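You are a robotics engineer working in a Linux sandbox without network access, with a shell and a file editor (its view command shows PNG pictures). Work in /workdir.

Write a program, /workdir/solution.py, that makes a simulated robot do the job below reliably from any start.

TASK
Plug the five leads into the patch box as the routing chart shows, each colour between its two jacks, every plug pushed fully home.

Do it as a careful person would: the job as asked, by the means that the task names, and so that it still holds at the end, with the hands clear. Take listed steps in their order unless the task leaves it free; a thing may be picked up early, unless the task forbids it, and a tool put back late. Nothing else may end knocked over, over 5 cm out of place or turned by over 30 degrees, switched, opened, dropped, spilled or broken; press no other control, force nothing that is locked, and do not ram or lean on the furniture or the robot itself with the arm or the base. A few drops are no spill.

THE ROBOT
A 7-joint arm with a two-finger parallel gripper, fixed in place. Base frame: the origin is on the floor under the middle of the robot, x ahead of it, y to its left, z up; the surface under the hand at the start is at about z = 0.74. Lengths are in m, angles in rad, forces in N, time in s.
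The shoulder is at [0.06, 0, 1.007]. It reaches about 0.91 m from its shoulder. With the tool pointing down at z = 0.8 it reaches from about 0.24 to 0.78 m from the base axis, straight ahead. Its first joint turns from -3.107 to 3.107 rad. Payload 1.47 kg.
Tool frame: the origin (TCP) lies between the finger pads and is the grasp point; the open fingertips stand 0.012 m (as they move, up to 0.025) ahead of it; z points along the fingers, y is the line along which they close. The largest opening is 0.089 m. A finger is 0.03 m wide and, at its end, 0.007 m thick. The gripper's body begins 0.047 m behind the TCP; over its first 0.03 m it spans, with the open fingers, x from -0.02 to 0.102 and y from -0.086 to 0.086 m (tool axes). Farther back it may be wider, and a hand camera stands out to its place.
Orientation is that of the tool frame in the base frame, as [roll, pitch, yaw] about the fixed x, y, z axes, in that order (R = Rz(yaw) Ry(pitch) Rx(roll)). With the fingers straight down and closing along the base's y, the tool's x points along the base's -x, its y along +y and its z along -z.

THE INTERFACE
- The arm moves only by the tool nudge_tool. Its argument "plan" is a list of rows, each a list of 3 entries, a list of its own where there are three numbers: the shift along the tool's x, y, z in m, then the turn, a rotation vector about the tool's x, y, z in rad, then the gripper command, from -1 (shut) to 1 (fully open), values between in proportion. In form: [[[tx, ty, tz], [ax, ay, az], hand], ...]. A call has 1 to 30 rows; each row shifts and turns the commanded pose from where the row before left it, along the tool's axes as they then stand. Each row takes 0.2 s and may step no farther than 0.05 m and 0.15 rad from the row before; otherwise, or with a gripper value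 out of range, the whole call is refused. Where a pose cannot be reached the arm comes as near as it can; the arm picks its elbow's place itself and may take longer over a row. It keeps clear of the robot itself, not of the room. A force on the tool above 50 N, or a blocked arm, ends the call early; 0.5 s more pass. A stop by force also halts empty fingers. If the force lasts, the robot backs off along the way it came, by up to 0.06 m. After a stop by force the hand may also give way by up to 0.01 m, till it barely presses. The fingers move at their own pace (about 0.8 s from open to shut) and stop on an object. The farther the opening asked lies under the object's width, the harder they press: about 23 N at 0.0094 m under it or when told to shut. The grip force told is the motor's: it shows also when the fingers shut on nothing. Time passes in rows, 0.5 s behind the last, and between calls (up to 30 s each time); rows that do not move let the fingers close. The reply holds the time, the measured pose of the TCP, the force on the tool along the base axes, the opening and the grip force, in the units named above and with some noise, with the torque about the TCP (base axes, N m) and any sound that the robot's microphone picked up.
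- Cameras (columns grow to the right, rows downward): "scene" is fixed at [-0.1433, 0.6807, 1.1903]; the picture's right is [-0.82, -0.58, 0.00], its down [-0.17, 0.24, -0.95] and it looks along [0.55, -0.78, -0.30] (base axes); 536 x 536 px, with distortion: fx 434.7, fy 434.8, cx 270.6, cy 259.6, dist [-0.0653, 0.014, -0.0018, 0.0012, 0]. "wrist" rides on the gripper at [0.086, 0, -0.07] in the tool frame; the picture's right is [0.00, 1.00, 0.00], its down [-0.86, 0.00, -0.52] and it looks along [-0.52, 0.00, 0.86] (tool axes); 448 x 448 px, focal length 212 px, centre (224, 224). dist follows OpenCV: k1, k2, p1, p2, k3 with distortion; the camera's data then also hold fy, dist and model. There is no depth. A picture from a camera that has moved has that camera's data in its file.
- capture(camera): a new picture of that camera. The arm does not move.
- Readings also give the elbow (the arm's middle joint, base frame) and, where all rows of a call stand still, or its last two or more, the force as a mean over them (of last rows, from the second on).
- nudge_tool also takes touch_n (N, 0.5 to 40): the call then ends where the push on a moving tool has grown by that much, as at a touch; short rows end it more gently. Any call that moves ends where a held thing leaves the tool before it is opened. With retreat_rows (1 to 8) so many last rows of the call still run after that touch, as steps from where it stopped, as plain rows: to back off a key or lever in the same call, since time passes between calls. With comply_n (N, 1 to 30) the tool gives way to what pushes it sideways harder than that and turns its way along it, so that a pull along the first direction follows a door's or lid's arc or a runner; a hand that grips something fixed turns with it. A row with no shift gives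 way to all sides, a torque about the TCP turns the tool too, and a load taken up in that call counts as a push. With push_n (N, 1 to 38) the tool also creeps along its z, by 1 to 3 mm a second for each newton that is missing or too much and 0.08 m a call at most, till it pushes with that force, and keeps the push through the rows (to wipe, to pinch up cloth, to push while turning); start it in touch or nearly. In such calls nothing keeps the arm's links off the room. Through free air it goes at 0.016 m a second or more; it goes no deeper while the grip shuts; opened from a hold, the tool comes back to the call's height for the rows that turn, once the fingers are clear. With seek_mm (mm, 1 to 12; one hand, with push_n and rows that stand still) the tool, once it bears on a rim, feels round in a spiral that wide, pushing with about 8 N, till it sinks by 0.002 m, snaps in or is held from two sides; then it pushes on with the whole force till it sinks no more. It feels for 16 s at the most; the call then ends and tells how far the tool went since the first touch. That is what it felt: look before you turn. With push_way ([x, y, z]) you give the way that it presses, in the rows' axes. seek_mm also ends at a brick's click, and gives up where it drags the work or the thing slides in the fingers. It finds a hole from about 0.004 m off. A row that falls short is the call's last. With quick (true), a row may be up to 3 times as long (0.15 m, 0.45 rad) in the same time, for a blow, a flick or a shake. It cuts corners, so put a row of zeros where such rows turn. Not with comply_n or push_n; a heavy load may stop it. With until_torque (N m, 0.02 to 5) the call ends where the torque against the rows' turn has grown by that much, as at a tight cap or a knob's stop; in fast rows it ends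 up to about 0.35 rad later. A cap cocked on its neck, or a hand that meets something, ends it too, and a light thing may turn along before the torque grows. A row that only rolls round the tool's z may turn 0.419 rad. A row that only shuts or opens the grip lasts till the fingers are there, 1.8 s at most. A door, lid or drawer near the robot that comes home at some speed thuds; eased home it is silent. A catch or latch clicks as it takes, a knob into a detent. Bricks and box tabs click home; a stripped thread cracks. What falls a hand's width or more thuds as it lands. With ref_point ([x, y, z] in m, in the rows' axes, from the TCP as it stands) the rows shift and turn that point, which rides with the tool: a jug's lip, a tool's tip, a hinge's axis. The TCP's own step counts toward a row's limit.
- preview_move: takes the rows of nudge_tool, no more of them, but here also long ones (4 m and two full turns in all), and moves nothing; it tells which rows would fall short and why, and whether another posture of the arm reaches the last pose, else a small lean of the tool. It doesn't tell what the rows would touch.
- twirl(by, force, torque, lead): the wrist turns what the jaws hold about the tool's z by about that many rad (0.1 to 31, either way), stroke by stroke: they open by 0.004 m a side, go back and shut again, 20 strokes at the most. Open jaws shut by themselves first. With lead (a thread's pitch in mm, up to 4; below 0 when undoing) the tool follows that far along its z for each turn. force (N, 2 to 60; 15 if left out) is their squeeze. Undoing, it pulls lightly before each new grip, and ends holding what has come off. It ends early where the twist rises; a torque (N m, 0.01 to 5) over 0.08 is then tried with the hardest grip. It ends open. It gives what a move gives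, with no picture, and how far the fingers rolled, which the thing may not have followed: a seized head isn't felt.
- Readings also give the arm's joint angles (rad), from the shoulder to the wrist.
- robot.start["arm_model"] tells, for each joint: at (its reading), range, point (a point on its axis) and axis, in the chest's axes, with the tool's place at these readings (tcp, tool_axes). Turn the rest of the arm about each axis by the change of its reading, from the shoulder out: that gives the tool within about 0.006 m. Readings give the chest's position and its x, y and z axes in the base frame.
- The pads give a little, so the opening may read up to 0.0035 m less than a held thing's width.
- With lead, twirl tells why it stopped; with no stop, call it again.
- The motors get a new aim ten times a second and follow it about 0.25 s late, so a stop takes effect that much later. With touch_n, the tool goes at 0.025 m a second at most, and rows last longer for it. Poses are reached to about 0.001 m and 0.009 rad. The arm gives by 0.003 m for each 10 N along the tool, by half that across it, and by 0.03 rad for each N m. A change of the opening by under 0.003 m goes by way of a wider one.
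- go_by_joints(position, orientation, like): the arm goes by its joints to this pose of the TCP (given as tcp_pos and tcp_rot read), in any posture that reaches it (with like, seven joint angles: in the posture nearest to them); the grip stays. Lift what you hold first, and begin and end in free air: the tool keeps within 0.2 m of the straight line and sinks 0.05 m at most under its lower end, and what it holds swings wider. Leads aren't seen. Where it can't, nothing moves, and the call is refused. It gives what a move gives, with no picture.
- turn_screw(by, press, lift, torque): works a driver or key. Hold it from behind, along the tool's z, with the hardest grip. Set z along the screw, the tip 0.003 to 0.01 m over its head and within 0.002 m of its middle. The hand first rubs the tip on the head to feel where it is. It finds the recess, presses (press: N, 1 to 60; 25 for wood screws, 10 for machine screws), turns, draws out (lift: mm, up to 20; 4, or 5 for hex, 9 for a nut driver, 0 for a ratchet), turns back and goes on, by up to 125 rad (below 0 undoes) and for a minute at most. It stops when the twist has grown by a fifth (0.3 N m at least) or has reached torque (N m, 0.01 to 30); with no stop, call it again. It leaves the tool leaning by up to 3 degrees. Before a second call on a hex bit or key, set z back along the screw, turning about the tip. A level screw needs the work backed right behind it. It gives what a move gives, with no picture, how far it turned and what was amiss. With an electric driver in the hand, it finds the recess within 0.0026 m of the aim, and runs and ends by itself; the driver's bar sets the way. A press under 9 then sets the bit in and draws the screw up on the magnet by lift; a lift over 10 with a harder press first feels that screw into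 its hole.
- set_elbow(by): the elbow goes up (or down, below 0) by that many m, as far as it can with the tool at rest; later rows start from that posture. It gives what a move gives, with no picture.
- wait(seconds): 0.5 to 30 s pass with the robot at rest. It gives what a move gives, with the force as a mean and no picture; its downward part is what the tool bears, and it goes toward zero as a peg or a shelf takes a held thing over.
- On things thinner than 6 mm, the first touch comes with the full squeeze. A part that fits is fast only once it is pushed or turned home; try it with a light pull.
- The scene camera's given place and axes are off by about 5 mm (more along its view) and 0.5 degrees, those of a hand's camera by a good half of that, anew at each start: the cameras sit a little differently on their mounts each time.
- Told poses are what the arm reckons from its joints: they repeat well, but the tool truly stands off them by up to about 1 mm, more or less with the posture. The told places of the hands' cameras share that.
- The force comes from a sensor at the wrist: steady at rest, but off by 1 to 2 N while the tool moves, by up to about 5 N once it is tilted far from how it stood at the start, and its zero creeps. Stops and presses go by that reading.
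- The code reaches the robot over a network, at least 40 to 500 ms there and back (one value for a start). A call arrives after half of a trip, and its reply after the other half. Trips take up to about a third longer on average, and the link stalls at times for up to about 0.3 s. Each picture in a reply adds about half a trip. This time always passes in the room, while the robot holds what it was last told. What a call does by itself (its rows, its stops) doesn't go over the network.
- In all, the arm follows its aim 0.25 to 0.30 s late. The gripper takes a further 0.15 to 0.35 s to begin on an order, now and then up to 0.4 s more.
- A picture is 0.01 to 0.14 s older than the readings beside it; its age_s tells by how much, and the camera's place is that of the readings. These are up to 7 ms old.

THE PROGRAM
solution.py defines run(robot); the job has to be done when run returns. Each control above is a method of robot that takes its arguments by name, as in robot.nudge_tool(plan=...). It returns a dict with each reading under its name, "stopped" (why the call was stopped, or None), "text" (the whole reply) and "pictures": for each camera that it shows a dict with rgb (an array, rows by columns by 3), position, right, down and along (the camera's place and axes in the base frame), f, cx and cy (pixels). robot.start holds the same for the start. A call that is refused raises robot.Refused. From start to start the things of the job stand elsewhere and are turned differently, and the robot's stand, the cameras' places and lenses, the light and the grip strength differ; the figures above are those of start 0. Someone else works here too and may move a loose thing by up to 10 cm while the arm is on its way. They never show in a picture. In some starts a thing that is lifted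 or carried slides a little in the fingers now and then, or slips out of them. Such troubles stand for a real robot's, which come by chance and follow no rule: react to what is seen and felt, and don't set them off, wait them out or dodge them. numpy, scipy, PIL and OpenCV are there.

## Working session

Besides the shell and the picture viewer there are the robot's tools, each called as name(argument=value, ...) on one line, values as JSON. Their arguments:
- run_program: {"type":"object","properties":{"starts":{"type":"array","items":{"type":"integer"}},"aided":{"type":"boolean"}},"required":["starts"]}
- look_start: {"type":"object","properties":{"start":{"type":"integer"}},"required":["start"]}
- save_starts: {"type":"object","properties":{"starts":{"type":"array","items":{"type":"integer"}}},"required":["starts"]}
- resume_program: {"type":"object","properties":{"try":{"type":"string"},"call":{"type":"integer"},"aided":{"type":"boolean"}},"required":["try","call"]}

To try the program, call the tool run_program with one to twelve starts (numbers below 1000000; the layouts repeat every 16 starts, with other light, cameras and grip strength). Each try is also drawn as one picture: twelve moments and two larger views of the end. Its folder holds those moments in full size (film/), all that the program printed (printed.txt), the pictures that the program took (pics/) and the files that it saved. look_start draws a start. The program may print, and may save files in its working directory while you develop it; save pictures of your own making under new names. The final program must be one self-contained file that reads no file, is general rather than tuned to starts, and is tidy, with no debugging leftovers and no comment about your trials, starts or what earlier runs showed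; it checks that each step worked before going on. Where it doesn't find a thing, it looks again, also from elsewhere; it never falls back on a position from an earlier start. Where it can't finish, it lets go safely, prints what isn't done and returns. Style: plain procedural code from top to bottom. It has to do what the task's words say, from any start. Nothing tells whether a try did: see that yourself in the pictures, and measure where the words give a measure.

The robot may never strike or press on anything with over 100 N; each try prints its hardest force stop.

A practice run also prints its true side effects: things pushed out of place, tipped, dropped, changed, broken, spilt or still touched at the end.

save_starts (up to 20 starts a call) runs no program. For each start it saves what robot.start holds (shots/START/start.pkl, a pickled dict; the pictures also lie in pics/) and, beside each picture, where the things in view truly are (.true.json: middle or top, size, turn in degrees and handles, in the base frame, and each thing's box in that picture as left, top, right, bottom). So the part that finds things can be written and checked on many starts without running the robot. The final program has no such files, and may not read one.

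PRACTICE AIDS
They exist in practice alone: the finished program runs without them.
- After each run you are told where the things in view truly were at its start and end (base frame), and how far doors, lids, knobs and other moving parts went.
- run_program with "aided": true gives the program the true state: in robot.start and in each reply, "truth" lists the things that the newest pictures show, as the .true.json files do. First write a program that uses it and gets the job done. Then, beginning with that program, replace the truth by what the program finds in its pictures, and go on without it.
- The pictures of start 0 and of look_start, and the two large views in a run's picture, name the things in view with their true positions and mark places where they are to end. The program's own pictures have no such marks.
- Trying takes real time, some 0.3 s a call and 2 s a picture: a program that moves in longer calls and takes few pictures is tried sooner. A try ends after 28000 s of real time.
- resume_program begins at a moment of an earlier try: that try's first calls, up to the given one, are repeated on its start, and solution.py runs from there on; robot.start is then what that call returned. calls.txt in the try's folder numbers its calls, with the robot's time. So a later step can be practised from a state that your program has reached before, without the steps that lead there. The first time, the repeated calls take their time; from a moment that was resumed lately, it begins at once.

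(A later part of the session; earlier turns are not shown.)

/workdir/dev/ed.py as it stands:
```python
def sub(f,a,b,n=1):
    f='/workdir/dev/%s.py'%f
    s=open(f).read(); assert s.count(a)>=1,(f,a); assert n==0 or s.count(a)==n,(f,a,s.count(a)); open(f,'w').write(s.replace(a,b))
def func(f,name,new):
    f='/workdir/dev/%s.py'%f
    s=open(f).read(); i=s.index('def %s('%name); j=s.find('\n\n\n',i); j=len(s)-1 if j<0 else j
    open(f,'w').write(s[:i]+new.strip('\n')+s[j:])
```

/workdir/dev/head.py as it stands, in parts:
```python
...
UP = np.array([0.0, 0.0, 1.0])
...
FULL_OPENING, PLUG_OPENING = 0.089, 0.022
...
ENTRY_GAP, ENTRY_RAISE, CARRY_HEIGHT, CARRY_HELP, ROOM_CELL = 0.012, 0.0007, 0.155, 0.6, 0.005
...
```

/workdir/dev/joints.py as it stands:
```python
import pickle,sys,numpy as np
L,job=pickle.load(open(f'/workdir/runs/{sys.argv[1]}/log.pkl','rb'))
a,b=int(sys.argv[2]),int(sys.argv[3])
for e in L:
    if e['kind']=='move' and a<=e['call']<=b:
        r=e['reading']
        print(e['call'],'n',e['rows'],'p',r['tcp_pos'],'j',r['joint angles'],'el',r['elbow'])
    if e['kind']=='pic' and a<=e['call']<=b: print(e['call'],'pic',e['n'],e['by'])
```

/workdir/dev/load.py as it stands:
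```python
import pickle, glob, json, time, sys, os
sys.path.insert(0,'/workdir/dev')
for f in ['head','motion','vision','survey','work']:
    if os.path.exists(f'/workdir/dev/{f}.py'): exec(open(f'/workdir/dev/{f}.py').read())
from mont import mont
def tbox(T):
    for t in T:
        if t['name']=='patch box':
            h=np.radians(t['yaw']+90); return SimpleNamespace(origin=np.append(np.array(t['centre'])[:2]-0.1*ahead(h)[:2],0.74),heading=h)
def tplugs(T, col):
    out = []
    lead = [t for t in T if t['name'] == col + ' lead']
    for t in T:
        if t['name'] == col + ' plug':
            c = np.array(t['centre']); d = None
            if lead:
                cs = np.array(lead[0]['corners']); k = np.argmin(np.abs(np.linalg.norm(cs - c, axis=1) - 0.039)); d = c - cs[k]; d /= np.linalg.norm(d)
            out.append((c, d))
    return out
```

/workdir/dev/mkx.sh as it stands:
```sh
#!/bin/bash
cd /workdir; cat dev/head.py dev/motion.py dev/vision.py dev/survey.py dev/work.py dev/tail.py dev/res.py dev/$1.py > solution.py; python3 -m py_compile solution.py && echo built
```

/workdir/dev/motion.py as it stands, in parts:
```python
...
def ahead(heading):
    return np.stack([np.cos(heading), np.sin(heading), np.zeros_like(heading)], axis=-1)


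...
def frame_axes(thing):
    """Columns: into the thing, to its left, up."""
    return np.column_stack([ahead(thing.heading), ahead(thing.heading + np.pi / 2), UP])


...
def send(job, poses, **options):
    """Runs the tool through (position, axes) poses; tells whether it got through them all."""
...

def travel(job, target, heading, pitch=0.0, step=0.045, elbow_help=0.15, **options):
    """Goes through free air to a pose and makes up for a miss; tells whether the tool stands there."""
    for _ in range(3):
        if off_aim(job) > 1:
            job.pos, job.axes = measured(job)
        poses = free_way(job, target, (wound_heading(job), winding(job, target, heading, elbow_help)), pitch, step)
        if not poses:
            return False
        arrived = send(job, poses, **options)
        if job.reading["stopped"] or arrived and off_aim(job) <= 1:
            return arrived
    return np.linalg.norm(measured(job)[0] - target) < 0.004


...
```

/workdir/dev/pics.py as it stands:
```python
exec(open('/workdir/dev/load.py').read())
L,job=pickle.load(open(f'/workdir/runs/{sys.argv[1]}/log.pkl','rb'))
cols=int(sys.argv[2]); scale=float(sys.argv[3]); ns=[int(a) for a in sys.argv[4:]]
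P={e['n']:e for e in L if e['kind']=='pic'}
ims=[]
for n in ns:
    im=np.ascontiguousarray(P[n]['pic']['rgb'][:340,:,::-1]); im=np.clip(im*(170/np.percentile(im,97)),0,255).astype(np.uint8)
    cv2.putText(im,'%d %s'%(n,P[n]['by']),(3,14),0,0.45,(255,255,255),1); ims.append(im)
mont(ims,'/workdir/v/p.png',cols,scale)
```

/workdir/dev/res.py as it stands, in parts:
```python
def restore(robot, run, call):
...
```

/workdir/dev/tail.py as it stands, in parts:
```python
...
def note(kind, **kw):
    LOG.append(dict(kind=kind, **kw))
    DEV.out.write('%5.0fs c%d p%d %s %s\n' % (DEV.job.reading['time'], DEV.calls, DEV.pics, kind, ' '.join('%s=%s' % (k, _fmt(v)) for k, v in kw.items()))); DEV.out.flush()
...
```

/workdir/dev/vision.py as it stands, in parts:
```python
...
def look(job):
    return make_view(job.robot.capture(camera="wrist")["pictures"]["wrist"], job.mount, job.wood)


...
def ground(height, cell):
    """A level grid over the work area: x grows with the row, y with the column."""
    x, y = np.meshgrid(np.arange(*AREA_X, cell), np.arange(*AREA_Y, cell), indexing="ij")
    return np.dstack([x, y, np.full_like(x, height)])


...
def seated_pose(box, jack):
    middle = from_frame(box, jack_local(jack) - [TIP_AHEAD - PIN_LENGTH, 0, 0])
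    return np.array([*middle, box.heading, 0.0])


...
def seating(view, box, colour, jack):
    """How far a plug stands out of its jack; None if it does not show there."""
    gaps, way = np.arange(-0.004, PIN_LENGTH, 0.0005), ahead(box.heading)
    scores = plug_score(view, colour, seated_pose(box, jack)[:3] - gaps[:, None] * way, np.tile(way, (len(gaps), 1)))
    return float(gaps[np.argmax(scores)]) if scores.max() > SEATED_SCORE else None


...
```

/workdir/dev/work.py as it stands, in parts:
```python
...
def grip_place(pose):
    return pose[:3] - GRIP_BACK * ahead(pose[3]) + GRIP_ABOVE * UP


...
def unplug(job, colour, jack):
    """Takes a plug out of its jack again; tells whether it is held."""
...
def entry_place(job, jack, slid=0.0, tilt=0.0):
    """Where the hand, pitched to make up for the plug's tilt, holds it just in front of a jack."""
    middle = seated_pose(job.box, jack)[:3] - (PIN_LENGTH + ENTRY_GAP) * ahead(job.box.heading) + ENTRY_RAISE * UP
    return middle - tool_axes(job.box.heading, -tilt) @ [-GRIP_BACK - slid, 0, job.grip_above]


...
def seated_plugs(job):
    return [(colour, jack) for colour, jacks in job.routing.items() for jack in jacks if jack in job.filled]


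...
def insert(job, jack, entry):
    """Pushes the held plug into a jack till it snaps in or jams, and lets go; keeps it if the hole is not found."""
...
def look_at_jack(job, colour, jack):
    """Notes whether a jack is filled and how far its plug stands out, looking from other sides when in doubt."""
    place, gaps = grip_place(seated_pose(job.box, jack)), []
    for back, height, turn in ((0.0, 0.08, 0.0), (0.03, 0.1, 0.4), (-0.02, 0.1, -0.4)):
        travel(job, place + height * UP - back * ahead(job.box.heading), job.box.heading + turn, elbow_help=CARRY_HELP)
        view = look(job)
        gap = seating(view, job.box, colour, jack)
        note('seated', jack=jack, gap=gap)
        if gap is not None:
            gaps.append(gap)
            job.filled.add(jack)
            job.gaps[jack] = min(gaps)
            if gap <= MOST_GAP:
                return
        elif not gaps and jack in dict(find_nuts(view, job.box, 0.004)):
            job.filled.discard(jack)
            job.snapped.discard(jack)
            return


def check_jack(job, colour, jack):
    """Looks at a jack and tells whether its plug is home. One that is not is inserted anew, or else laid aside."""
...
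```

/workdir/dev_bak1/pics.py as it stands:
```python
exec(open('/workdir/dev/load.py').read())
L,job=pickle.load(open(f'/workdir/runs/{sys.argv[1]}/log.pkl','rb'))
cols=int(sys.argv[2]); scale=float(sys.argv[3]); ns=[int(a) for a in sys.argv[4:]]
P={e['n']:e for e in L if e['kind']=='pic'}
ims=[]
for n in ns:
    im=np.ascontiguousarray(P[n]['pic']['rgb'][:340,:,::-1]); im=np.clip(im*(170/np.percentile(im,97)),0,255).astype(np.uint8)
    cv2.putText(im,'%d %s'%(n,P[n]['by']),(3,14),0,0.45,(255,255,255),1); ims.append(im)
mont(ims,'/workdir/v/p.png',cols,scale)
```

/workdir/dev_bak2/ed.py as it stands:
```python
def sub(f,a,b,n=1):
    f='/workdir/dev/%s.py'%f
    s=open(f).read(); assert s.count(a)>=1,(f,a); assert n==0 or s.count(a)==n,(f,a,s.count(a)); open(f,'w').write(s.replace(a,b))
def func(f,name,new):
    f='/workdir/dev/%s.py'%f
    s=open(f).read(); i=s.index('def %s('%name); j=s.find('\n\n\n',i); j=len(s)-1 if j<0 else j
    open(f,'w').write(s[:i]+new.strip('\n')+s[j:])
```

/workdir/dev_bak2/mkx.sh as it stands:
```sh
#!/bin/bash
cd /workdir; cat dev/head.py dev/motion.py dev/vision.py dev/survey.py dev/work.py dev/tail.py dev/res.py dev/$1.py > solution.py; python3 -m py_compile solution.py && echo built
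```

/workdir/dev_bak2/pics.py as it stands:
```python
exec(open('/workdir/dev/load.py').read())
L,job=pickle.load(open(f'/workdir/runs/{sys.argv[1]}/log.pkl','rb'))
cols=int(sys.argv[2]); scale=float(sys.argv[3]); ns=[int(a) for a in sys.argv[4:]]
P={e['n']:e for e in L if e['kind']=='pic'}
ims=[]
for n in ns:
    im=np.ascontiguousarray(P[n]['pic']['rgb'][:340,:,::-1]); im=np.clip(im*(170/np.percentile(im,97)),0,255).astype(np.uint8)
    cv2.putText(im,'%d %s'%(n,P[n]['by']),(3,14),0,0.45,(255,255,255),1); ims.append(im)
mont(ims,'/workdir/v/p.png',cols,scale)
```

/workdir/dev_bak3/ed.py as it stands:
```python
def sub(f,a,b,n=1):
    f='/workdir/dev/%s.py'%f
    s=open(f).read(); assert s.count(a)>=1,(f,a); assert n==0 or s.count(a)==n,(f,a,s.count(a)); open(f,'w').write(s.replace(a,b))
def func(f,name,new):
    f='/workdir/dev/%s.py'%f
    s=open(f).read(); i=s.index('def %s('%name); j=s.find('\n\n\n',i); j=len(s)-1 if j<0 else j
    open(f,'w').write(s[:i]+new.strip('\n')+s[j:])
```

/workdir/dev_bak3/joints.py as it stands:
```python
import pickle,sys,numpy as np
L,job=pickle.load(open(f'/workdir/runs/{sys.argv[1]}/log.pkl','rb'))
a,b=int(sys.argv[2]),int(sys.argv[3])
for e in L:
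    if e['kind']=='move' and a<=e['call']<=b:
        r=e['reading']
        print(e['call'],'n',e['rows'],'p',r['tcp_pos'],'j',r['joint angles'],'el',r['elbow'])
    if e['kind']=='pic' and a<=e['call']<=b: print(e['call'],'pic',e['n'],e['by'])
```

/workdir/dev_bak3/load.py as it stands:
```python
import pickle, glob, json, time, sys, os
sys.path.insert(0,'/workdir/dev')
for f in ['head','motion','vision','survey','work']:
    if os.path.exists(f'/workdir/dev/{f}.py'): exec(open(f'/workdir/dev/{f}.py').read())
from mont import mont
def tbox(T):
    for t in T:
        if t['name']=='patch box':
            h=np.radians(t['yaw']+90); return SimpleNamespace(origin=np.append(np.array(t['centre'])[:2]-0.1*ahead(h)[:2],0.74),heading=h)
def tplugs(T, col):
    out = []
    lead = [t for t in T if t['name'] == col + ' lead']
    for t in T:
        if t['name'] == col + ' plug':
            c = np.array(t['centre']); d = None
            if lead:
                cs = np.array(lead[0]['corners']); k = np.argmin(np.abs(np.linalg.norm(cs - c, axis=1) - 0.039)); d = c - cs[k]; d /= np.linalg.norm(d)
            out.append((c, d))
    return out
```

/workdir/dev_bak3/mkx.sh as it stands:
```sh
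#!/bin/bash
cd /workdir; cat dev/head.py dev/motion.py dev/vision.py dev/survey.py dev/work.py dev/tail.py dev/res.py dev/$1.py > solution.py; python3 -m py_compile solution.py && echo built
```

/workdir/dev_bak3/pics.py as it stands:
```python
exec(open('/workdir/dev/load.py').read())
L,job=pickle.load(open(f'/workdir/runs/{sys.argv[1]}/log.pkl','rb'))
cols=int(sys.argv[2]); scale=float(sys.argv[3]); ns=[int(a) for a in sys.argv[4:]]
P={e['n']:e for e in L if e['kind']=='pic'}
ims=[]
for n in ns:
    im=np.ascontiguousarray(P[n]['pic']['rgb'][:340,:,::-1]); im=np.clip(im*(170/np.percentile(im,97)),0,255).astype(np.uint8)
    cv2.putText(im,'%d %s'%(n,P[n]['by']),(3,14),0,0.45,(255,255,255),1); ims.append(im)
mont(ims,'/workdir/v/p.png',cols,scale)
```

```bash
cd /workdir && cat dev/vision.py
```

```text
# ---------------------------------------------------------------- pictures

def chroma(rgb):
    logs = np.log(cv2.GaussianBlur(rgb.astype(np.float32), (0, 0), 0.6) + 6)
    return np.dstack([logs[..., 0] - logs[..., 1], logs[..., 2] - logs[..., 1]])


def remount(view, mount):
    """The view with the camera shifted and turned on its mount, in the camera's own axes."""
    told = np.column_stack([view.told[name] for name in ("right", "down", "along")])
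    moved = SimpleNamespace(**vars(view))
    moved.position = view.told["position"] + told @ mount[:3]
    moved.axes = told @ Rotation.from_rotvec(mount[3:]).as_matrix()
    return moved


def make_view(picture, mount, wood):
    rgb = np.asarray(picture["rgb"])
    view = SimpleNamespace(told=picture, rgb=rgb, f=picture["f"], centre=np.array([picture["cx"], picture["cy"]]) - 0.5,
                           light=np.log(rgb.astype(np.float32).mean(axis=2) + 6), chroma=chroma(rgb))
    view = remount(view, mount)
    view.wood = wood_chroma(view) if wood is None else wood
    view.tints = {name: share(view, name) for name in TINTS}
    return view


def look(job):
    return make_view(job.robot.capture(camera="wrist")["pictures"]["wrist"], job.mount, job.wood)


def project(view, points):
    local = (points - view.position) @ view.axes
    return view.centre + view.f * local[..., :2] / np.maximum(local[..., 2:], 1e-3)


def ray(view, pixel):
    way = view.axes @ np.append((np.asarray(pixel) - view.centre) / view.f, 1.0)
    return way / np.linalg.norm(way)


def sample(view, image, points, outside=0.0):
    """The picture's values at points of the room, given as rows by columns by 3."""
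    pixels = project(view, points).astype(np.float32)
    return cv2.remap(image, pixels[..., 0], pixels[..., 1], cv2.INTER_LINEAR, borderValue=float(outside))


def above_fingers(image):
    clear = image.astype(np.float32)
    clear[FINGER_ROW:] = 0
    return clear


def ground(height, cell):
    """A level grid over the work area: x grows with the row, y with the column."""
    x, y = np.meshgrid(np.arange(*AREA_X, cell), np.arange(*AREA_Y, cell), indexing="ij")
    return np.dstack([x, y, np.full_like(x, height)])


def wood_chroma(view):
    """The commonest warm colour at the table's height; all other colours are judged against it."""
    seen = sample(view, above_fingers(view.chroma), ground(ROUGH_TABLE, 0.005)).reshape(-1, 2)
    warmth = seen[:, 0] - seen[:, 1]
    return np.median(seen[warmth >= 0.75 * np.percentile(warmth, 97)], axis=0)


def share(view, name):
    """How far each pixel's colour has gone from the wood's toward a named colour, 0 to 1."""
    goal, floor = np.array(TINTS[name]), TINT_FLOOR.get(name, 0.0)
    size = np.linalg.norm(goal)
    shift = view.chroma - view.wood
    along = shift @ goal / size
    aside = np.abs(shift[..., 0] * goal[1] - shift[..., 1] * goal[0]) / size
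    gate = np.clip((0.06 + 0.42 * along - aside) / 0.06, 0, 1)
    return (np.clip((along / size - floor) / (1 - floor) / 0.78, 0, 1) * gate).astype(np.float32)


def bare_wood(view):
    return above_fingers(np.linalg.norm(cv2.GaussianBlur(view.chroma, (0, 0), 1.2) - view.wood, axis=2) < 0.1)


# ---------------------------------------------------------------- the patch box

def jack_local(jack):
    """A jack's mouth in the box's frame, whose origin is the foot of the middle of its front."""
    tier, column = jack
    return np.array([TIER_FRONT[tier], (3 - column) * JACK_PITCH, JACK_HEIGHT[tier]])


def surface_height(box, points):
    """How high the table or the box's decks reach under the points."""
    local = to_frame(box, points)
    inside = (np.abs(local[..., 1]) < BOX_HALF_WIDTH) & (local[..., 0] > 0) & (local[..., 0] < BOX_DEPTH)
    return box.origin[2] + inside * np.where(local[..., 0] > TIER_FRONT[1], TIER_TOP[1], TIER_TOP[0])


def spot_box(view, table):
    """Finds the box from above by its two grey decks, each with a white label strip; also gives a score."""
    cell = 0.004
    grey = above_fingers(view.tints["grey"])
    around = cv2.morphologyEx(view.light, cv2.MORPH_OPEN, np.ones((25, 25), np.uint8))
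    white = grey * np.clip((view.light - around - 0.25) / 0.3, 0, 1)
    wood = bare_wood(view)
    grids = [ground(table + top, cell) for top in TIER_TOP]
    maps = [[sample(view, image, grid) for image in (white, grey - white - wood)] for grid in grids]
    dx, dy = np.mgrid[-70:71, -70:71] * cell
    best = (0.0, None)
    for heading in np.radians(np.arange(-60, 61, 2)):
        depth = dx * np.cos(heading) + dy * np.sin(heading)
        wide = np.abs(dy * np.cos(heading) - dx * np.sin(heading)) < BOX_HALF_WIDTH
        score = 0
        for (strips, decks), front, back in zip(maps, TIER_FRONT, (TIER_FRONT[1], BOX_DEPTH)):
            for image, near, far in ((strips, front + 0.003, front + 0.022), (decks, front + 0.026, back)):
                kernel = (wide & (depth > near) & (depth < far)).astype(np.float32)
                score = score + cv2.filter2D(image, -1, kernel / kernel.sum() / 4, borderType=cv2.BORDER_CONSTANT)
        peak = np.unravel_index(np.argmax(score), score.shape)
        if score[peak] > best[0]:
            best = (score[peak], SimpleNamespace(origin=np.append(grids[0][peak][:2], table), heading=heading))
    return best[1], best[0]


def nut_template():
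    y, x = np.mgrid[-76:77, -76:77] * NUT_CELL / 3
    flats = np.max([np.abs(x * np.sin(a) + y * np.cos(a)) for a in (0, np.pi / 3, -np.pi / 3)], axis=0)
    nut = np.where(np.hypot(x, y) < 0.0036, -0.8, flats < 0.0075).astype(np.float32)
    return cv2.GaussianBlur(cv2.resize(nut, (51, 51), interpolation=cv2.INTER_AREA), (0, 0), 1.5)


def find_nuts(view, box, reach):
    """The pixels of the jacks' hex nuts that show within reach of where they are expected."""
    template, span = nut_template(), int(reach / NUT_CELL)
    rows, columns = np.mgrid[-span - 25:span + 26, -span - 25:span + 26] * NUT_CELL
    patch = np.dstack([np.zeros_like(rows), columns, rows])
    found = []
    for jack in JACKS:
        face = sample(view, view.light, from_frame(box, jack_local(jack) + patch), view.light.mean())
        fit = cv2.matchTemplate(np.exp(face), template, cv2.TM_CCOEFF_NORMED)
        i, j = np.unravel_index(np.argmax(fit), fit.shape)
        if fit[i, j] > 0.72 and 0 < min(i, j) and max(i, j) < 2 * span:
            di, dj = (0.5 * (a - c) / (a - 2 * b + c - 1e-9) for a, b, c in (fit[i - 1:i + 2, j], fit[i, j - 1:j + 2]))
            offset = np.array([0, j + dj - span, i + di - span]) * NUT_CELL
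            found.append((jack, project(view, from_frame(box, jack_local(jack) + offset))))
    return found


def fit_box(views, box, mount, mount_doubt, reach):
    """Fits the box's place and the camera's mount to the nuts seen; also tells how many agree."""
    def unpack(x):
        return SimpleNamespace(origin=np.append(x[:2], box.origin[2]), heading=x[2]), x[3:]

    def misses(x, sightings):
        guess, shift = unpack(x)
        return np.vstack([project(remount(view, shift), from_frame(guess, [jack_local(jack) for jack, _ in nuts]))
                          - [pixel for _, pixel in nuts] for view, nuts in sightings])

    def cost(x, sightings):
        return np.concatenate([misses(x, sightings).ravel(), 0.3 * (x - prior) / doubt])

    x = prior = np.concatenate([box.origin[:2], [box.heading], mount])
    doubt = np.concatenate([[reach, reach, 4 * reach], mount_doubt])
    for radius in (reach, 0.004):
        guess, shift = unpack(x)
        sightings = [(view, find_nuts(remount(view, shift), guess, radius)) for view in views]
        sightings = [(view, nuts) for view, nuts in sightings if nuts]
        if not sightings:
            return box, mount, 0
        x = least_squares(cost, x, args=(sightings,), loss="soft_l1", f_scale=0.5, x_scale=doubt).x
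    return *unpack(x), int(np.sum(np.linalg.norm(misses(x, sightings), axis=1) < 1.2))


# ---------------------------------------------------------------- the chart

def sheet_corners(view):
    """Bright four-sided patches in the picture, which shows the room upside down."""
    blue = cv2.GaussianBlur(view.rgb[..., 2], (0, 0), 0.8)
    for level in np.percentile(blue, 99.5) * np.arange(0.9, 0.45, -0.05):
        for outline in cv2.findContours((blue > level).astype(np.uint8), cv2.RETR_EXTERNAL, cv2.CHAIN_APPROX_NONE)[0]:
            hull = cv2.convexHull(outline)
            if cv2.contourArea(outline) < 3000 or len(hull) < 4:
                continue
            corners = cv2.approxPolyN(hull, 4).reshape(-1, 2).astype(np.float32)
            if len(corners) == 4 and cv2.contourArea(outline) > 0.85 * cv2.contourArea(corners):
                rows = corners[np.argsort(-corners[:, 1])]
                yield np.vstack([rows[:2][np.argsort(-rows[:2, 0])], rows[2:][np.argsort(rows[2:, 0])]])


def read_chart(view, table):
    """The chart's place and, for each colour, its lower and upper jack; None if it cannot be read."""
    def place(x):
        return SimpleNamespace(origin=np.array([x[0], x[1], table]), heading=x[2])

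    for corners in sheet_corners(view):
        sight = ray(view, corners.mean(axis=0))
        guess = [*(view.position + 0.5 * sight)[:2], np.arctan2(sight[1], sight[0])]
        fit = least_squares(lambda x: (project(view, from_frame(place(x), SHEET)) - corners).ravel(), guess)
        if np.abs(fit.fun).max() > 5:
            continue
        unit = cv2.getPerspectiveTransform(np.float32([[0, 0], [1, 0], [1, 1], [0, 1]]), corners)
        dots = cv2.perspectiveTransform(np.float32([[(x, y) for x in DOT_COLUMNS] for y in DOT_ROWS]), unit)
        marks = {colour: cv2.remap(cv2.blur(view.tints[colour], (3, 3)), dots, None, cv2.INTER_LINEAR) > 0.45
                 for colour in COLOURS}
        if all((mark.sum(axis=1) == 1).all() for mark in marks.values()) and sum(marks.values()).max() == 1:
            routing = {colour: [(tier, int(mark[tier].argmax())) for tier in (0, 1)] for colour, mark in marks.items()}
            return place(fit.x), routing
    return None


# ---------------------------------------------------------------- plugs

def plug_score(view, colour, middles, ways):
    """How well plugs with these barrel middles, pointing these ways, match the picture; about 1 at best."""
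    middles, ways = middles[:, None], ways[:, None]
    side = np.cross(ways, view.position - middles)
    side /= np.linalg.norm(side, axis=2, keepdims=True)
    front = np.cross(side, ways)

    def mean(image, lengths, radius, angles):
        s, a = (grid.reshape(1, -1, 1) for grid in np.meshgrid(lengths, np.radians(angles)))
        points = middles + s * ways + radius * (np.cos(a) * front + np.sin(a) * side)
        return sample(view, image, points).mean(axis=1)

    tint, grey = view.tints[colour], view.tints["grey"]
    half = BARREL_LENGTH / 2
    barrel, arc = np.linspace(-half + 0.003, half - 0.003, 7), [-35, 0, 35]
    boot, collar = np.linspace(-half - 0.009, -half - 0.004, 3), [half + 0.0015, half + 0.003]
    pin = np.linspace(half + 0.009, TIP_AHEAD - 0.004, 5)
    inside = 0.4 * mean(tint, barrel, BARREL_RADIUS, [-55, -20, 20, 55])
    inside += 0.3 * mean(tint, barrel, BARREL_RADIUS - 0.001, [-90, 90])
    inside += 0.3 * mean(tint, [-half + 0.001, half - 0.0012], BARREL_RADIUS, arc)
    beyond = 0.4 * mean(tint, barrel, BARREL_RADIUS + 0.0015, [-90, 90])
    beyond += 0.15 * mean(tint, [half + 0.0012], BARREL_RADIUS, arc) + 0.15 * mean(tint, boot, 0.003, arc)
    metal = 0.5 * mean(grey, pin, 0.003, [-20, 20]) + 0.5 * mean(grey, boot, 0.003, arc)
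    contrast = mean(view.light, collar, BARREL_RADIUS, arc) - mean(view.light, boot, 0.003, arc)
    return 0.7 * (inside - beyond) + 0.15 * metal + 0.15 * np.clip(contrast / 0.6, -1, 1)


def pointing(poses):
    heading, rise = poses[..., 3], poses[..., 4]
    return np.stack([np.cos(heading) * np.cos(rise), np.sin(heading) * np.cos(rise), np.sin(rise)], axis=-1)


def fit_plug(views, colour, starts, spread):
    """The best pose (x, y, z of the barrel's middle, heading, rise) near the starts, and its score."""
    def scores(poses):
        return np.mean([plug_score(view, colour, poses[:, :3], pointing(poses)) for view in views], axis=0)

    random = np.random.default_rng(0)
    poses = np.asarray(starts, float)
    for shrink in 0.72 ** np.arange(11):
        elite = poses[np.argsort(-scores(poses))[:10]]
        steps = random.normal(size=(160, 5)) * spread * shrink
        poses = np.vstack([elite, elite[random.integers(len(elite), size=160)] + steps])
    values = scores(poses)
    return poses[np.argmax(values)], float(values.max())


def resting_point(view, pixel, box):
    """Where the barrel of a plug seen at the pixel lies, if it rests on a deck or on the table."""
    way = ray(view, pixel)
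    for top in (TIER_TOP[1], TIER_TOP[0], 0.0):
        level = box.origin[2] + top
        point = view.position + way * (level + BARREL_RADIUS - view.position[2]) / min(way[2], -0.05)
        if surface_height(box, point) >= level - 1e-6:
            return point
    return point


def seated_pose(box, jack):
    middle = from_frame(box, jack_local(jack) - [TIP_AHEAD - PIN_LENGTH, 0, 0])
    return np.array([*middle, box.heading, 0.0])


def loose_tint(job, view, colour):
    """A colour's share of each pixel, leaving out the chart and the plugs that are in their jacks."""
    tint = view.tints[colour].copy()
    sheet = from_frame(job.chart, SHEET)
    patch = sheet[0] + np.array([(a * (sheet[1] - sheet[0]) + b * (sheet[3] - sheet[0]))
                                 for a in np.linspace(0, 1, 15) for b in np.linspace(0, 1, 9)])
    patches = [patch[(patch - view.position) @ view.axes[:, 2] > 0.03]]
    for jack in job.routing[colour]:
        if jack in job.filled:
            corners = [(x, y, z) for x in (-0.043, 0) for y in (-0.009, 0.009) for z in (-0.009, 0.009)]
            patches.append(from_frame(job.box, jack_local(jack) + corners))
    for points in patches:
        if len(points) > 2 and np.all((points - view.position) @ view.axes[:, 2] > 0.02):
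            cv2.fillConvexPoly(tint, cv2.convexHull(project(view, points).astype(np.int32)), 0)
    return tint


def find_plugs(job, view, colour):
    """The poses of the loose plugs of a colour that lie in the picture, each with a score, the best first."""
    thickness = cv2.distanceTransform((loose_tint(job, view, colour) > 0.55).astype(np.uint8), cv2.DIST_L2, 5)
    plugs = []
    for _ in range(14):
        row, column = np.unravel_index(np.argmax(thickness), thickness.shape)
        if thickness[row, column] < 1.9:
            break
        point = resting_point(view, (column, row), job.box)
        scale = view.f / max((point - view.position) @ view.axes[:, 2], 0.03)
        thick = thickness[row, column] / scale
        cv2.circle(thickness, (int(column), int(row)), int(0.013 * scale) + 2, 0, -1)
        known = any(np.linalg.norm(pose[:3] - point) < 0.018 for pose, _ in plugs)
        if known or not 0.0033 < thick < 0.014 or polar(point)[0] > 0.85 or point[0] < AREA_X[0]:
            continue
        starts = [[*(point + shift * ahead(heading)), heading, 0]
                  for heading in np.radians(np.arange(0, 360, 10)) for shift in np.linspace(-0.012, 0.012, 7)]
        pose, score = fit_plug([view], colour, starts, [0.002, 0.002, 0, 0.1, 0])
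        if score > PLUG_SCORE and all(np.linalg.norm(pose[:3] - other[:3]) > 0.011 for other, _ in plugs):
            plugs.append((pose, score))
    return sorted(plugs, key=lambda plug: -plug[1])


def mean_round(view, image, poses, lengths, offsets):
    """The picture's mean over a level patch round each pose: so far along its heading, and so far aside."""
    along, aside = (grid.reshape(1, -1, 1) for grid in np.meshgrid(lengths, offsets))
    headings = poses[:, None, 3]
    points = poses[:, None, :3] + along * ahead(headings) + aside * ahead(headings + np.pi / 2)
    return sample(view, image, points).mean(axis=1)


def find_cable(job, view, colour):
    """Poses for gripping straight, free stretches of a cable on the desk; those near a plug come first."""
    tint, grid = above_fingers(loose_tint(job, view, colour)), ground(job.table + CABLE_RADIUS, 0.003)
    spots = grid[sample(view, tint, grid) > 0.6][:800]
    if not len(spots):
        return []
    poses = np.array([[*spot, heading, 0] for spot in spots for heading in np.radians(np.arange(0, 360, 10))])
    lengths, beside = np.linspace(-0.018, 0.018, 9), np.r_[-20:-7:4, 8:21:4] * 0.001
    clear = mean_round(view, tint, poses, lengths, [0]) * mean_round(view, bare_wood(view), poses, lengths, beside) ** 3
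    from_plug = np.ones(len(poses))
    for plug in job.loose[colour]:
        from_plug = np.minimum(from_plug, np.linalg.norm(poses[:, :3] - plug[:3], axis=1))
    order = np.argsort(3 * np.abs(from_plug - CABLE_GRIP) - clear)
    return poses[order[clear[order] > 0.5]] + [0, 0, BARREL_RADIUS - CABLE_RADIUS - 0.001, 0, 0]


def crossings(job, view):
    """For each (lower, upper) pair of colours, how clearly the upper lead cuts through the lower one's line."""
    cell = 0.0015
    grid = ground(job.table + 0.004, cell)
    sharp = (grid - view.position) @ view.axes[:, 2] < 0.42
    maps = {colour: sharp * sample(view, above_fingers(loose_tint(job, view, colour)), grid) for colour in COLOURS}
    found = {}
    for lower, line in maps.items():
        spots = np.argwhere(sum(maps.values()) - line > 0.3)[:30000].astype(np.float32)
        if not len(spots):
            continue
        bridged = np.zeros(len(spots))
        for angle in np.radians(np.arange(0, 180, 10)):
            places = spots[:, None] + np.arange(-15, 16)[:, None] * np.float32([np.cos(angle), np.sin(angle)])
            along = cv2.remap(line, places[..., 1].astype(np.float32), places[..., 0].astype(np.float32), cv2.INTER_LINEAR)
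            for gap in (3, 6, 9):
                sides = np.minimum(along[:, 9 - gap:16 - gap].mean(axis=1), along[:, 15 + gap:22 + gap].mean(axis=1))
                bridged = np.maximum(bridged, sides - along[:, 14:17].mean(axis=1))
        for upper in COLOURS:
            if upper != lower:
                found[lower, upper] = float(np.minimum(bridged, maps[upper][tuple(spots.astype(int).T)]).max())
    return found


def seating(view, box, colour, jack):
    """How far a plug stands out of its jack; None if it does not show there."""
    gaps, way = np.arange(-0.004, PIN_LENGTH, 0.0005), ahead(box.heading)
    scores = plug_score(view, colour, seated_pose(box, jack)[:3] - gaps[:, None] * way, np.tile(way, (len(gaps), 1)))
    return float(gaps[np.argmax(scores)]) if scores.max() > SEATED_SCORE else None


def plug_in_hand(view, colour, pos, axes, grip_above):
    """How far the held plug has slid forward and tipped up: its barrel looks the longer, the more it rises."""
    lengths = np.arange(-0.042, 0.05, 0.00025)
    along, aside = np.meshgrid(lengths, np.linspace(-0.002, 0.002, 9), indexing="ij")
    ridge = pos + np.dstack([-GRIP_BACK - along, aside, np.full_like(along, grip_above - BARREL_RADIUS)]) @ axes.T
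    vivid = sample(view, view.chroma, ridge).mean(axis=1) @ np.subtract(TINTS[colour], TINTS["grey"])
    edge = np.convolve(np.pad(vivid, 12, "edge"), np.sign(np.arange(12, -13, -1)), "valid")
    span = lengths - lengths[:, None]
    fit = np.where((span > 0.022) & (span < 0.05), edge[:, None] - edge, 0)
    rear, front = lengths[list(np.unravel_index(np.argmax(fit), fit.shape))] - HELD_ENDS
    return (front + rear) / 2, (front - rear) / HELD_STRETCH
```

```bash
cd /workdir && cp -r dev dev_bak4 && python3 - <<'E'
exec(open('dev/ed.py').read())
sub('motion','''def travel(job, target, heading, pitch=0.0, step=0.045, elbow_help=0.15, **options):
    """Goes through free air to a pose and makes up for a miss; tells whether the tool stands there."""
    for _ in range(3):
''','''def leave_stop(job):
    """Turns the tool off the last joint's stop if the arm fell short there, where it is too cramped to go on."""
    roll = job.reading["joint angles"][6]
    if abs(roll) > 3.0 and "out of reach" in job.reading["text"]:
        turns = Rotation.from_rotvec(np.outer([0.1, 0.2, 0.3], np.sign(roll) * UP)).as_matrix()
        send(job, [(job.pos, turn @ job.axes) for turn in turns])


def travel(job, target, heading, pitch=0.0, step=0.045, elbow_help=0.15, **options):
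    """Goes through free air to a pose and makes up for a miss; tells whether the tool stands there."""
    for _ in range(3):
        leave_stop(job)
''')
sub('work','''    for back, height, turn in ((0.0, 0.08, 0.0), (0.03, 0.1, 0.4), (-0.02, 0.1, -0.4)):
        travel(job, place + height * UP - back * ahead(job.box.heading), job.box.heading + turn, elbow_help=CARRY_HELP)
''','''    for shift in ((0.0, 0.0, 0.08), (-0.025, -0.035, 0.1), (0.025, 0.035, 0.1)):
        travel(job, place + frame_axes(job.box) @ shift, job.box.heading, elbow_help=CARRY_HELP)
''')
E
cat > dev/x3.py <<'E'
def _run(robot):
    run, call, colour, tier = open('/workdir/dev/x1.txt').read().split()
    job = restore(robot, run, int(call))
    jack = job.routing[colour][int(tier)]
    job.snapped.discard(jack); job.gaps[jack] = 0.007; job.opening = FULL_OPENING
    job.room = np.full(ground(job.table, ROOM_CELL).shape[:2], 0.1)
    note('step', step=(colour, jack))
    if unplug(job, colour, jack):
        insert(job, jack, entry_place(job, jack))
    check_jack(job, colour, jack)
    for colour, jack in seated_plugs(job):
        place = grip_place(seated_pose(job.box, jack))
        for shift in ((0.0, 0.0, 0.08), (-0.025, -0.035, 0.1), (0.025, 0.035, 0.1)):
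            travel(job, place + frame_axes(job.box) @ shift, job.box.heading, elbow_help=CARRY_HELP)
            note('seated', jack=jack, gap=seating(look(job), job.box, colour, jack))
E
echo "035_start376 468 green 0" > dev/x1.txt; bash dev/mkx.sh x3; sed -n 464,472p runs/035_start376/calls.txt | cut -c1-150
```

```text
built
464 1093.6 s nudge_tool
465 1093.8 s capture
466 1095.8 s nudge_tool
467 1096.8 s nudge_tool
468 1097.9 s nudge_tool
469 1098.1 s capture
470 1099.6 s nudge_tool
471 1100.5 s nudge_tool
472 1101.5 s nudge_tool
```

resume_program(try="035_start376", call=468, aided=true)

```text
start 376: the program ran to its end; ended at 1184 s after 66 calls; force stops 0; side effects: none; picture: runs/036_start376/film.png
truly, at the start (base frame, m): blue lead middle [0.496, -0.472, 0.742]; blue plug middle [0.472, -0.33, 0.746], turned -7.0 degrees; blue plug middle [0.512, -0.329, 0.746], turned -4.0 degrees; orange lead middle [0.221, -0.48, 0.742]; orange plug middle [0.216, -0.337, 0.746], turned 179.0 degrees; orange plug middle [0.255, -0.341, 0.746], turned -151.0 degrees; green lead middle [0.621, -0.435, 0.742]; green plug middle [0.643, -0.293, 0.746], turned -24.0 degrees; green plug middle [0.682, -0.305, 0.746], turned 172.0 degrees; red lead middle [0.34, -0.498, 0.742]; red plug middle [0.317, -0.356, 0.746], turned -5.0 degrees; red plug middle [0.357, -0.358, 0.746], turned -174.0 degrees; yellow lead middle [0.418, -0.463, 0.742]; yellow plug middle [0.398, -0.321, 0.746], turned -175.0 degrees; yellow plug middle [0.438, -0.321, 0.746], turned -80.0 degrees
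truly, at the end (base frame, m): blue lead middle [0.305, 0.034, 0.78]; blue plug middle [0.35, 0.029, 0.766], turned 106.0 degrees; blue plug middle [0.462, 0.085, 0.818], turned -113.0 degrees; orange lead middle [0.302, 0.068, 0.775]; orange plug middle [0.388, 0.117, 0.766], turned 87.0 degrees; orange plug middle [0.443, 0.041, 0.818], turned -122.0 degrees; green lead middle [0.241, 0.109, 0.758]; green plug middle [0.313, -0.06, 0.766], turned -80.0 degrees; green plug middle [0.38, 0.268, 0.747], turned 129.0 degrees; red lead middle [0.272, 0.024, 0.769]; red plug middle [0.369, 0.073, 0.766], turned 158.0 degrees; red plug middle [0.405, -0.047, 0.818], turned 69.0 degrees; yellow lead middle [0.212, -0.163, 0.759]; yellow plug middle [0.294, -0.104, 0.766], turned -109.0 degrees; yellow plug middle [0.286, -0.366, 0.747], turned -154.0 degrees; patch box middle [0.434, -0.059, 0.792], turned -113.0 degrees
```

```bash
cd /workdir && cut -c1-200 runs/036_start376/out.txt; python3 dev/joints.py 036_start376 1 14
```

```text
 1098s c0 p0 step step=(green, (0, 4))
 1098s c0 p0 UNPLUG jack=(0, 4)
 1116s c4 p0 lowered above=0.0000
 1117s c5 p0 grip above=0.0000 width=0.0128
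 1124s c7 p0 push1 short=0.0245
 1124s c8 p0 STOP pos=(0.2918, -0.0508, 0.7870) why=stopped in row 5: it sank and bears again, or is held from two sides; the commanded pose is now the measured one
 1128s c8 p0 seek short=0.0082
 1129s c9 p0 push2 short=0.0006 snaps=0 force=9.8085
 1131s c10 p0 push2 short=-0.0025 snaps=1 force=10.4289
 1132s c11 p0 push2 short=-0.0037 snaps=1 force=17.1008
 1140s c18 p1 seated jack=(0, 4) gap=-0.0010
 1142s c20 p2 seated jack=(0, 1) gap=-0.0010
 1144s c22 p3 seated jack=(0, 1) gap=-0.0010
 1145s c24 p4 seated jack=(0, 1) gap=0.0000
 1147s c26 p5 seated jack=(1, 3) gap=-0.0005
 1149s c28 p6 seated jack=(1, 3) gap=0.0000
 1151s c30 p7 seated jack=(1, 3) gap=0.0000
 1153s c32 p8 seated jack=(0, 0) gap=-0.0010
 1155s c34 p9 seated jack=(0, 0) gap=0.0000
 1156s c36 p10 seated jack=(0, 0) gap=-0.0005
 1158s c38 p11 seated jack=(1, 1) gap=0.0000
 1160s c40 p12 seated jack=(1, 1) gap=0.0000
 1162s c42 p13 seated jack=(1, 1) gap=0.0000
 1165s c44 p14 seated jack=(0, 5) gap=-0.0005
 1166s c46 p15 seated jack=(0, 5) gap=0.0005
 1168s c48 p16 seated jack=(0, 5) gap=0.0005
 1170s c50 p17 seated jack=(0, 4) gap=-0.0015
 1172s c52 p18 seated jack=(0, 4) gap=-0.0010
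 1174s c54 p19 seated jack=(0, 4) gap=-0.0005
 1175s c56 p20 seated jack=(0, 2) gap=-0.0010
 1177s c58 p21 seated jack=(0, 2) gap=0.0000
 1179s c60 p22 seated jack=(0, 2) gap=-0.0005
 1180s c62 p23 seated jack=(1, 0) gap=-0.0020
 1182s c64 p24 seated jack=(1, 0) gap=-0.0015
 1184s c66 p25 seated jack=(1, 0) gap=-0.0015
1 n 3 p [0.306, -0.0577, 0.8863] j [-0.876, -0.848, 0.651, 2.848, 0.541, 1.094, 2.765] el [-0.0389, 0.1679, 1.2318]
2 n 30 p [0.299, -0.0546, 0.9092] j [-0.065, -0.792, -0.155, 2.852, -0.129, 1.075, -0.173] el [-0.1118, 0.0028, 1.2501]
3 n 29 p [0.2932, -0.0528, 0.8049] j [0.532, -0.731, -0.969, 2.985, -0.841, 0.829, -2.386] el [-0.0682, -0.125, 1.245]
4 n 13 p [0.2934, -0.0527, 0.7859] j [0.567, -0.627, -1.038, 2.993, -0.883, 0.712, -2.372] el [-0.042, -0.1191, 1.2601]
5 n 1 p [0.2939, -0.0518, 0.786] j [0.567, -0.627, -1.038, 2.993, -0.883, 0.709, -2.374] el [-0.042, -0.1191, 1.2601]
6 n 18 p [0.261, -0.0394, 0.7859] j [0.419, -0.785, -0.948, 3.107, -0.92, 0.805, -2.361] el [-0.0919, -0.1138, 1.236]
7 n 18 p [0.2767, -0.0447, 0.7855] j [0.487, -0.702, -0.984, 3.054, -0.906, 0.749, -2.361] el [-0.0671, -0.117, 1.2499]
8 n 5 p [0.2918, -0.0508, 0.787] j [0.579, -0.623, -1.031, 2.983, -0.848, 0.731, -2.389] el [-0.0401, -0.1191, 1.2608]
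9 n 6 p [0.2989, -0.0534, 0.7862] j [0.618, -0.585, -1.058, 2.957, -0.826, 0.714, -2.403] el [-0.028, -0.1189, 1.2659]
10 n 3 p [0.3018, -0.0546, 0.7862] j [0.635, -0.571, -1.066, 2.944, -0.817, 0.712, -2.407] el [-0.0229, -0.118, 1.2671]
11 n 2 p [0.3028, -0.0552, 0.7859] j [0.646, -0.56, -1.073, 2.937, -0.808, 0.709, -2.409] el [-0.02, -0.118, 1.2689]
12 n 1 p [0.3028, -0.0552, 0.7859] j [0.642, -0.562, -1.07, 2.939, -0.81, 0.709, -2.407] el [-0.02, -0.1178, 1.2682]
13 n 1 p [0.3028, -0.0552, 0.7859] j [0.642, -0.562, -1.07, 2.939, -0.812, 0.709, -2.407] el [-0.02, -0.1178, 1.2682]
14 n 3 p [0.3036, -0.0558, 0.8057] j [0.6, -0.66, -0.995, 2.925, -0.78, 0.822, -2.414] el [-0.045, -0.125, 1.2561]
```

```bash
cd /workdir && python3 dev/brief.py 035_start379 | cut -c1-260 | head -60; python3 dev/brief.py 035_start371 q | grep -B2 -A3 SHORT | cut -c1-220 | head -50
```

```text
== 035_start379 end 1361s c525 p127 seeks 7 All five leads are plugged in.
 table 0.7399
41s c24 p9 red,(0,1) take0.98 spot[-0.09,0.29] r0.070 box10+0 h1/0 push1 27.3 seek 7.2 p2(3.3 s0 9N) p2(-0.2 s1 11N) p2(-0.6 s1 15N) p2(-0.9 s1 18N) seat-1.0
158s c66 p16 orange,(0,0) take0.93 spot[-0.08,-0.17] r0.070 box8+1 h0/-0 push1 16.9 seek -0.4 p2(-0.5 s1 8N) p2(-1.5 s1 15N) p2(-1.9 s1 17N) seat-0.5
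276s c105 p23 orange,(1,1) take0.97 box8+1 h-1/-0 push1 28.6 seek 4.7 p2(1.6 s0 10N) p2(-1.0 s1 13N) p2(-1.2 s1 16N) p2(-2.6 s1 19N) seat-0.5
359s c140 p30 blue,(0,2) take0.93 spot[-0.09,-0.2] r0.064 box8+2 h1/1 push1 12.3 p2(3.1 s0 9N) p2(-0.0 s1 12N) p2(-0.3 s1 16N) seat-1.0
474s c180 p37 red,(1,3) EFFORT1 take0.96 box8+4 h0/-0 push1 16.7 seek -0.7 p2(-0.8 s1 7N) p2(-2.6 s1 16N) p2(-2.8 s1 17N) seat-0.5
588s c226 p50 blue,(1,0) take0.93 box3+5 h1/1 push1 11.5 p2(2.6 s0 9N) p2(-0.5 s1 11N) p2(-1.2 s1 18N) seat-1.0
666s c258 p57 yellow,(0,5) take0.95 spot[-0.05,-0.3] r0.048 box4+6 HAND2/5 push1 28.8 seek 17.7
      c289 p63 FAKEJAM short=0.0177
      c290 p63 NOSNAP jack=(0, 5) seat19.0 seat19.0 seat19.5 seat19.5 seat19.5 seat20.0
      c315 p73 UNPLUG jack=(0, 5)
      c319 p73 REPUSH gap=0.0195 push1 10.8 p2(5.0 s0 14N) p2(2.0 s0 13N) p2(0.6 s0 13N) p2(-1.2 s1 14N) p2(-2.0 s1 18N) seat-0.5
841s c331 p74 green,(0,4) EFFORT1 EFFORT1 EFFORT2 EFFORT2 seatNONE seatNONE
      c358 p86 FAILED step=green
898s c358 p86 green,(0,4)
      c362 p87 CABLE colour=green GRIP a0.0 w3.2 spot[-0.07,0.27] r0.095 spot[0.04,-0.27] r0.053
      c379 p89 PUTDOWN pose=[0.465, -0.15, 0.7464, -1.1416, 0.0]
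      c384 p89 FAILED step=green
1004s c384 p89 green,(0,4) EFFORT1 EFFORT1 EFFORT2 take0.96 spot[-0.06,0.26] r0.093 box4+6 h-0/1 push1 11.3 p2(2.2 s0 9N) p2(-0.7 s1 13N) p2(-1.2 s1 17N) seat-1.5
1165s c437 p102 yellow,(1,6) take0.94 box4+3 h-1/-0 push1 16.9 seek -0.6 p2(-0.8 s1 11N) p2(-1.9 s1 17N) seat-1.0
1237s c466 p109 green,(1,2) take0.97 box2+9 h-0/-0 push1 16.1 seek 0.0 p2(-0.1 s1 10N) p2(-1.9 s1 15N) p2(-2.3 s1 18N) seat-1.0
1316s c498 p116 inspect,(9,9) seat-0.5 seat-1.5 seat-1.0 seat-0.5 seat-1.0 seat-1.5 seat-1.0 seat-1.5 seat-1.0 seat-0.5
      c285 p69 FAILED step=blue
684s c285 p69 blue,(0,2)
      c286 p69 SHORT pos=(0.3603, 0.4032, 1.1671) why=: row 9 (row 9: joint 1 at its end (1 is at the shoulder); short by 0.019 m and 0.052 rad) joints allow a turn about 
      c287 p69 SHORT pos=(0.3604, 0.4032, 1.1681) why=: row 1 (row 1: joint 1 at its end (1 is at the shoulder); short by 0.009 m and 0.017 rad) joints allow a turn about 
      c288 p69 SHORT pos=(0.3609, 0.4034, 1.1686) why=: row 1 (row 1: joint 1 at its end (1 is at the shoulder); short by 0.009 m and 0.017 rad) joints allow a turn about 
      c294 p71 CLEAR shares=((orange, 0.0000)) take0.80 spot[-0.11,0.26] r0.058 TW box8+1 HAND2/-4 push1 15.2 p2(5.2 s0 13N) p2(2.8 s0 14N) p2(0.6 s0 14N) p2(-1.5 s0 13N) p2(-3.4 s1 14N) p2(-3.5 s1 18N) seat-0.5
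811s c334 p78 blue,(1,0) take0.85 box5+4 h2/1 push1 11.7
      c357 p84 FAKEJAM short=0.0117
--
      c422 p101 FAKEJAM short=0.0124
      c423 p101 NOSNAP jack=(1, 3) seat12.0 seat12.0 seat12.0
      c434 p104 SHORT pos=(0.3743, 0.1600, 0.9032) why=: row 7 (row 7: joint 1, 7 at its end (1 is at the shoulder); short by 0.01 m and 0.087 rad) joints allow a turn abou
      c435 p104 SHORT pos=(0.3736, 0.1612, 0.9024) why=: row 1 (row 1: joint 1, 7 at its end (1 is at the shoulder); short by 0.004 m and 0.035 rad) joints allow a turn abo
      c436 p104 SHORT pos=(0.3726, 0.1618, 0.9024) why=: row 1 (row 1: joint 1, 7 at its end (1 is at the shoulder); short by 0.004 m and 0.035 rad) joints allow a turn abo
      c437 p104 SHORT pos=(0.3703, 0.1597, 0.9001) why=: row 1 (row 1: joint 1, 7 at its end (1 is at the shoulder); short by 0.018 m and 0.035 rad) joints allow a turn abo
      c438 p104 SHORT pos=(0.3691, 0.1585, 0.8979) why=: row 1 (row 1: joint 1, 7 at its end (1 is at the shoulder); short by 0.018 m and 0.035 rad) joints allow a turn abo
      c439 p104 SHORT pos=(0.3677, 0.1571, 0.8961) why=: row 1 (row 1: joint 1, 7 at its end (1 is at the shoulder); short by 0.017 m and 0.035 rad) joints allow a turn abo
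      c440 p104 SHORT pos=(0.3670, 0.1486, 0.8948) why=: row 1 (row 1: joint 1, 7 at its end (1 is at the shoulder); short by 0.011 m and 0.017 rad) joints allow a turn abo
      c441 p104 SHORT pos=(0.3656, 0.1398, 0.8923) why=: row 1 (row 1: joint 1, 7 at its end (1 is at the shoulder); short by 0.009 m and 0.017 rad) joints allow a turn abo
      c442 p104 SHORT pos=(0.3635, 0.1253, 0.8897) why=: row 2 (row 2: joint 1, 7 at its end (1 is at the shoulder); short by 0.035 m and 0.035 rad) joints allow a turn abo seat11.0 seat11.0 seat11.5
      c454 p109 UNPLUG jack=(1, 3)
      c458 p109 REPUSH gap=0.0110 push1 16.2 seek -1.3 p2(-1.4 s1 9N) p2(-2.1 s1 17N) seat0.0
1323s c547 p124 yellow,(1,6) take0.91 box4+3 h-1/1 push1 14.4
```

```bash
cd /workdir && grep -E " c3[3-9][0-9] " runs/035_start379/out.txt | cut -c1-230 | head -40; python3 dev/pics.py 035_start379 4 1 75 76 77 78 79 80 81 82 83 84 87 90
```

```text
  841s c331 p74 seated jack=(0, 5) gap=-0.0005
  841s c331 p74 step step=(green, (0, 4))
  849s c335 p75 stock score=0.7768 shift=[0.0005, -0.002, 0.0] turn=-0.0082
  856s c337 p76 choose effort=0 known=[0.6302, -0.1143, 0.7464, 3.7207, 0.0] plugs=((3.7534, [0.6645, -0.0784, 0.7464, 0.8275, 0.0]), (1.5402, [0.6732, -0.0974, 0.7464, 0.3163, 0.0]))
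  864s c340 p77 choose effort=0 known=[0.6643, -0.0785, 0.7464, 0.9916, 0.0] plugs=((3.7654, [0.6655, -0.0786, 0.7464, 0.8256, 0.0]), (1.4698, [0.6742, -0.0972, 0.7464, 0.3134, 0.0]))
  873s c344 p79 choose effort=1 known=[0.6776, -0.0974, 0.7464, 0.3215, 0.0] plugs=((1.4188, [0.6749, -0.0974, 0.7464, 0.3141, 0.0]), (3.7573, [0.6657, -0.0793, 0.7464, 0.8226, 0.0]))
  876s c346 p80 choose effort=1 known=[0.6669, -0.079, 0.7464, 0.8615, 0.0] plugs=((3.7628, [0.6654, -0.0789, 0.7464, 0.8278, 0.0]), (1.4280, [0.6745, -0.0972, 0.7464, 0.2993, 0.0]))
  887s c352 p83 choose effort=2 known=[0.6749, -0.0966, 0.7464, 0.3152, 0.0] plugs=((3.7589, [0.6656, -0.0789, 0.7464, 0.8189, 0.0]), (1.4423, [0.6746, -0.0973, 0.7464, 0.3141, 0.0]))
  890s c354 p84 choose effort=2 known=[0.6658, -0.0796, 0.7464, 0.8692, 0.0] plugs=((3.7605, [0.6656, -0.0785, 0.7464, 0.8193, 0.0]), (1.4116, [0.6748, -0.0969, 0.7464, 0.3027, 0.0]))
  896s c356 p85 seated jack=(0, 4) gap=None
  898s c358 p86 seated jack=(1, 2) gap=None
  898s c358 p86 FAILED step=green
  898s c358 p86 step step=(green, (0, 4))
  906s c362 p87 stock score=0.7537 shift=[0.0005, -0.002, 0.0] turn=-0.0082
  906s c362 p87 CABLE colour=green
  919s c367 p88 lowered above=0.0000
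  921s c368 p88 grip above=0.0000 width=0.0032
  921s c369 p89 spot spot=[0.375, 0.385, 0.7464] local=[-0.0678, 0.2672] room=0.0950 span=0.3158 twisted=False heading=1.5370
  970s c379 p89 spot spot=[0.465, -0.15, 0.7464] local=[0.0365, -0.2652] room=0.0530 span=0.2427 twisted=False heading=-1.1416
  970s c379 p89 PUTDOWN pose=[0.465, -0.15, 0.7464, -1.1416, 0.0]
 1004s c384 p89 FAILED step=green
 1004s c384 p89 step step=(green, (0, 4))
 1013s c387 p90 stock score=0.6872 shift=[0.0005, -0.002, 0.0] turn=-0.0082
 1024s c390 p91 choose effort=0 known=[0.465, -0.15, 0.7464, -1.1416, 0.0] plugs=()
 1031s c392 p92 choose effort=0 known=[0.375, 0.385, 0.7464, 1.537, 0.0] plugs=()
 1042s c397 p94 choose effort=1 known=[0.4512, 0.0027, 0.7464, 0.6442, 0.0] plugs=((2.8384, [0.4376, 0.0086, 0.7464, 1.3678, 0.0]))
 1045s c399 p95 choose effort=1 known=[0.4563, 0.0131, 0.7464, 0.6649, 0.0] plugs=()
```

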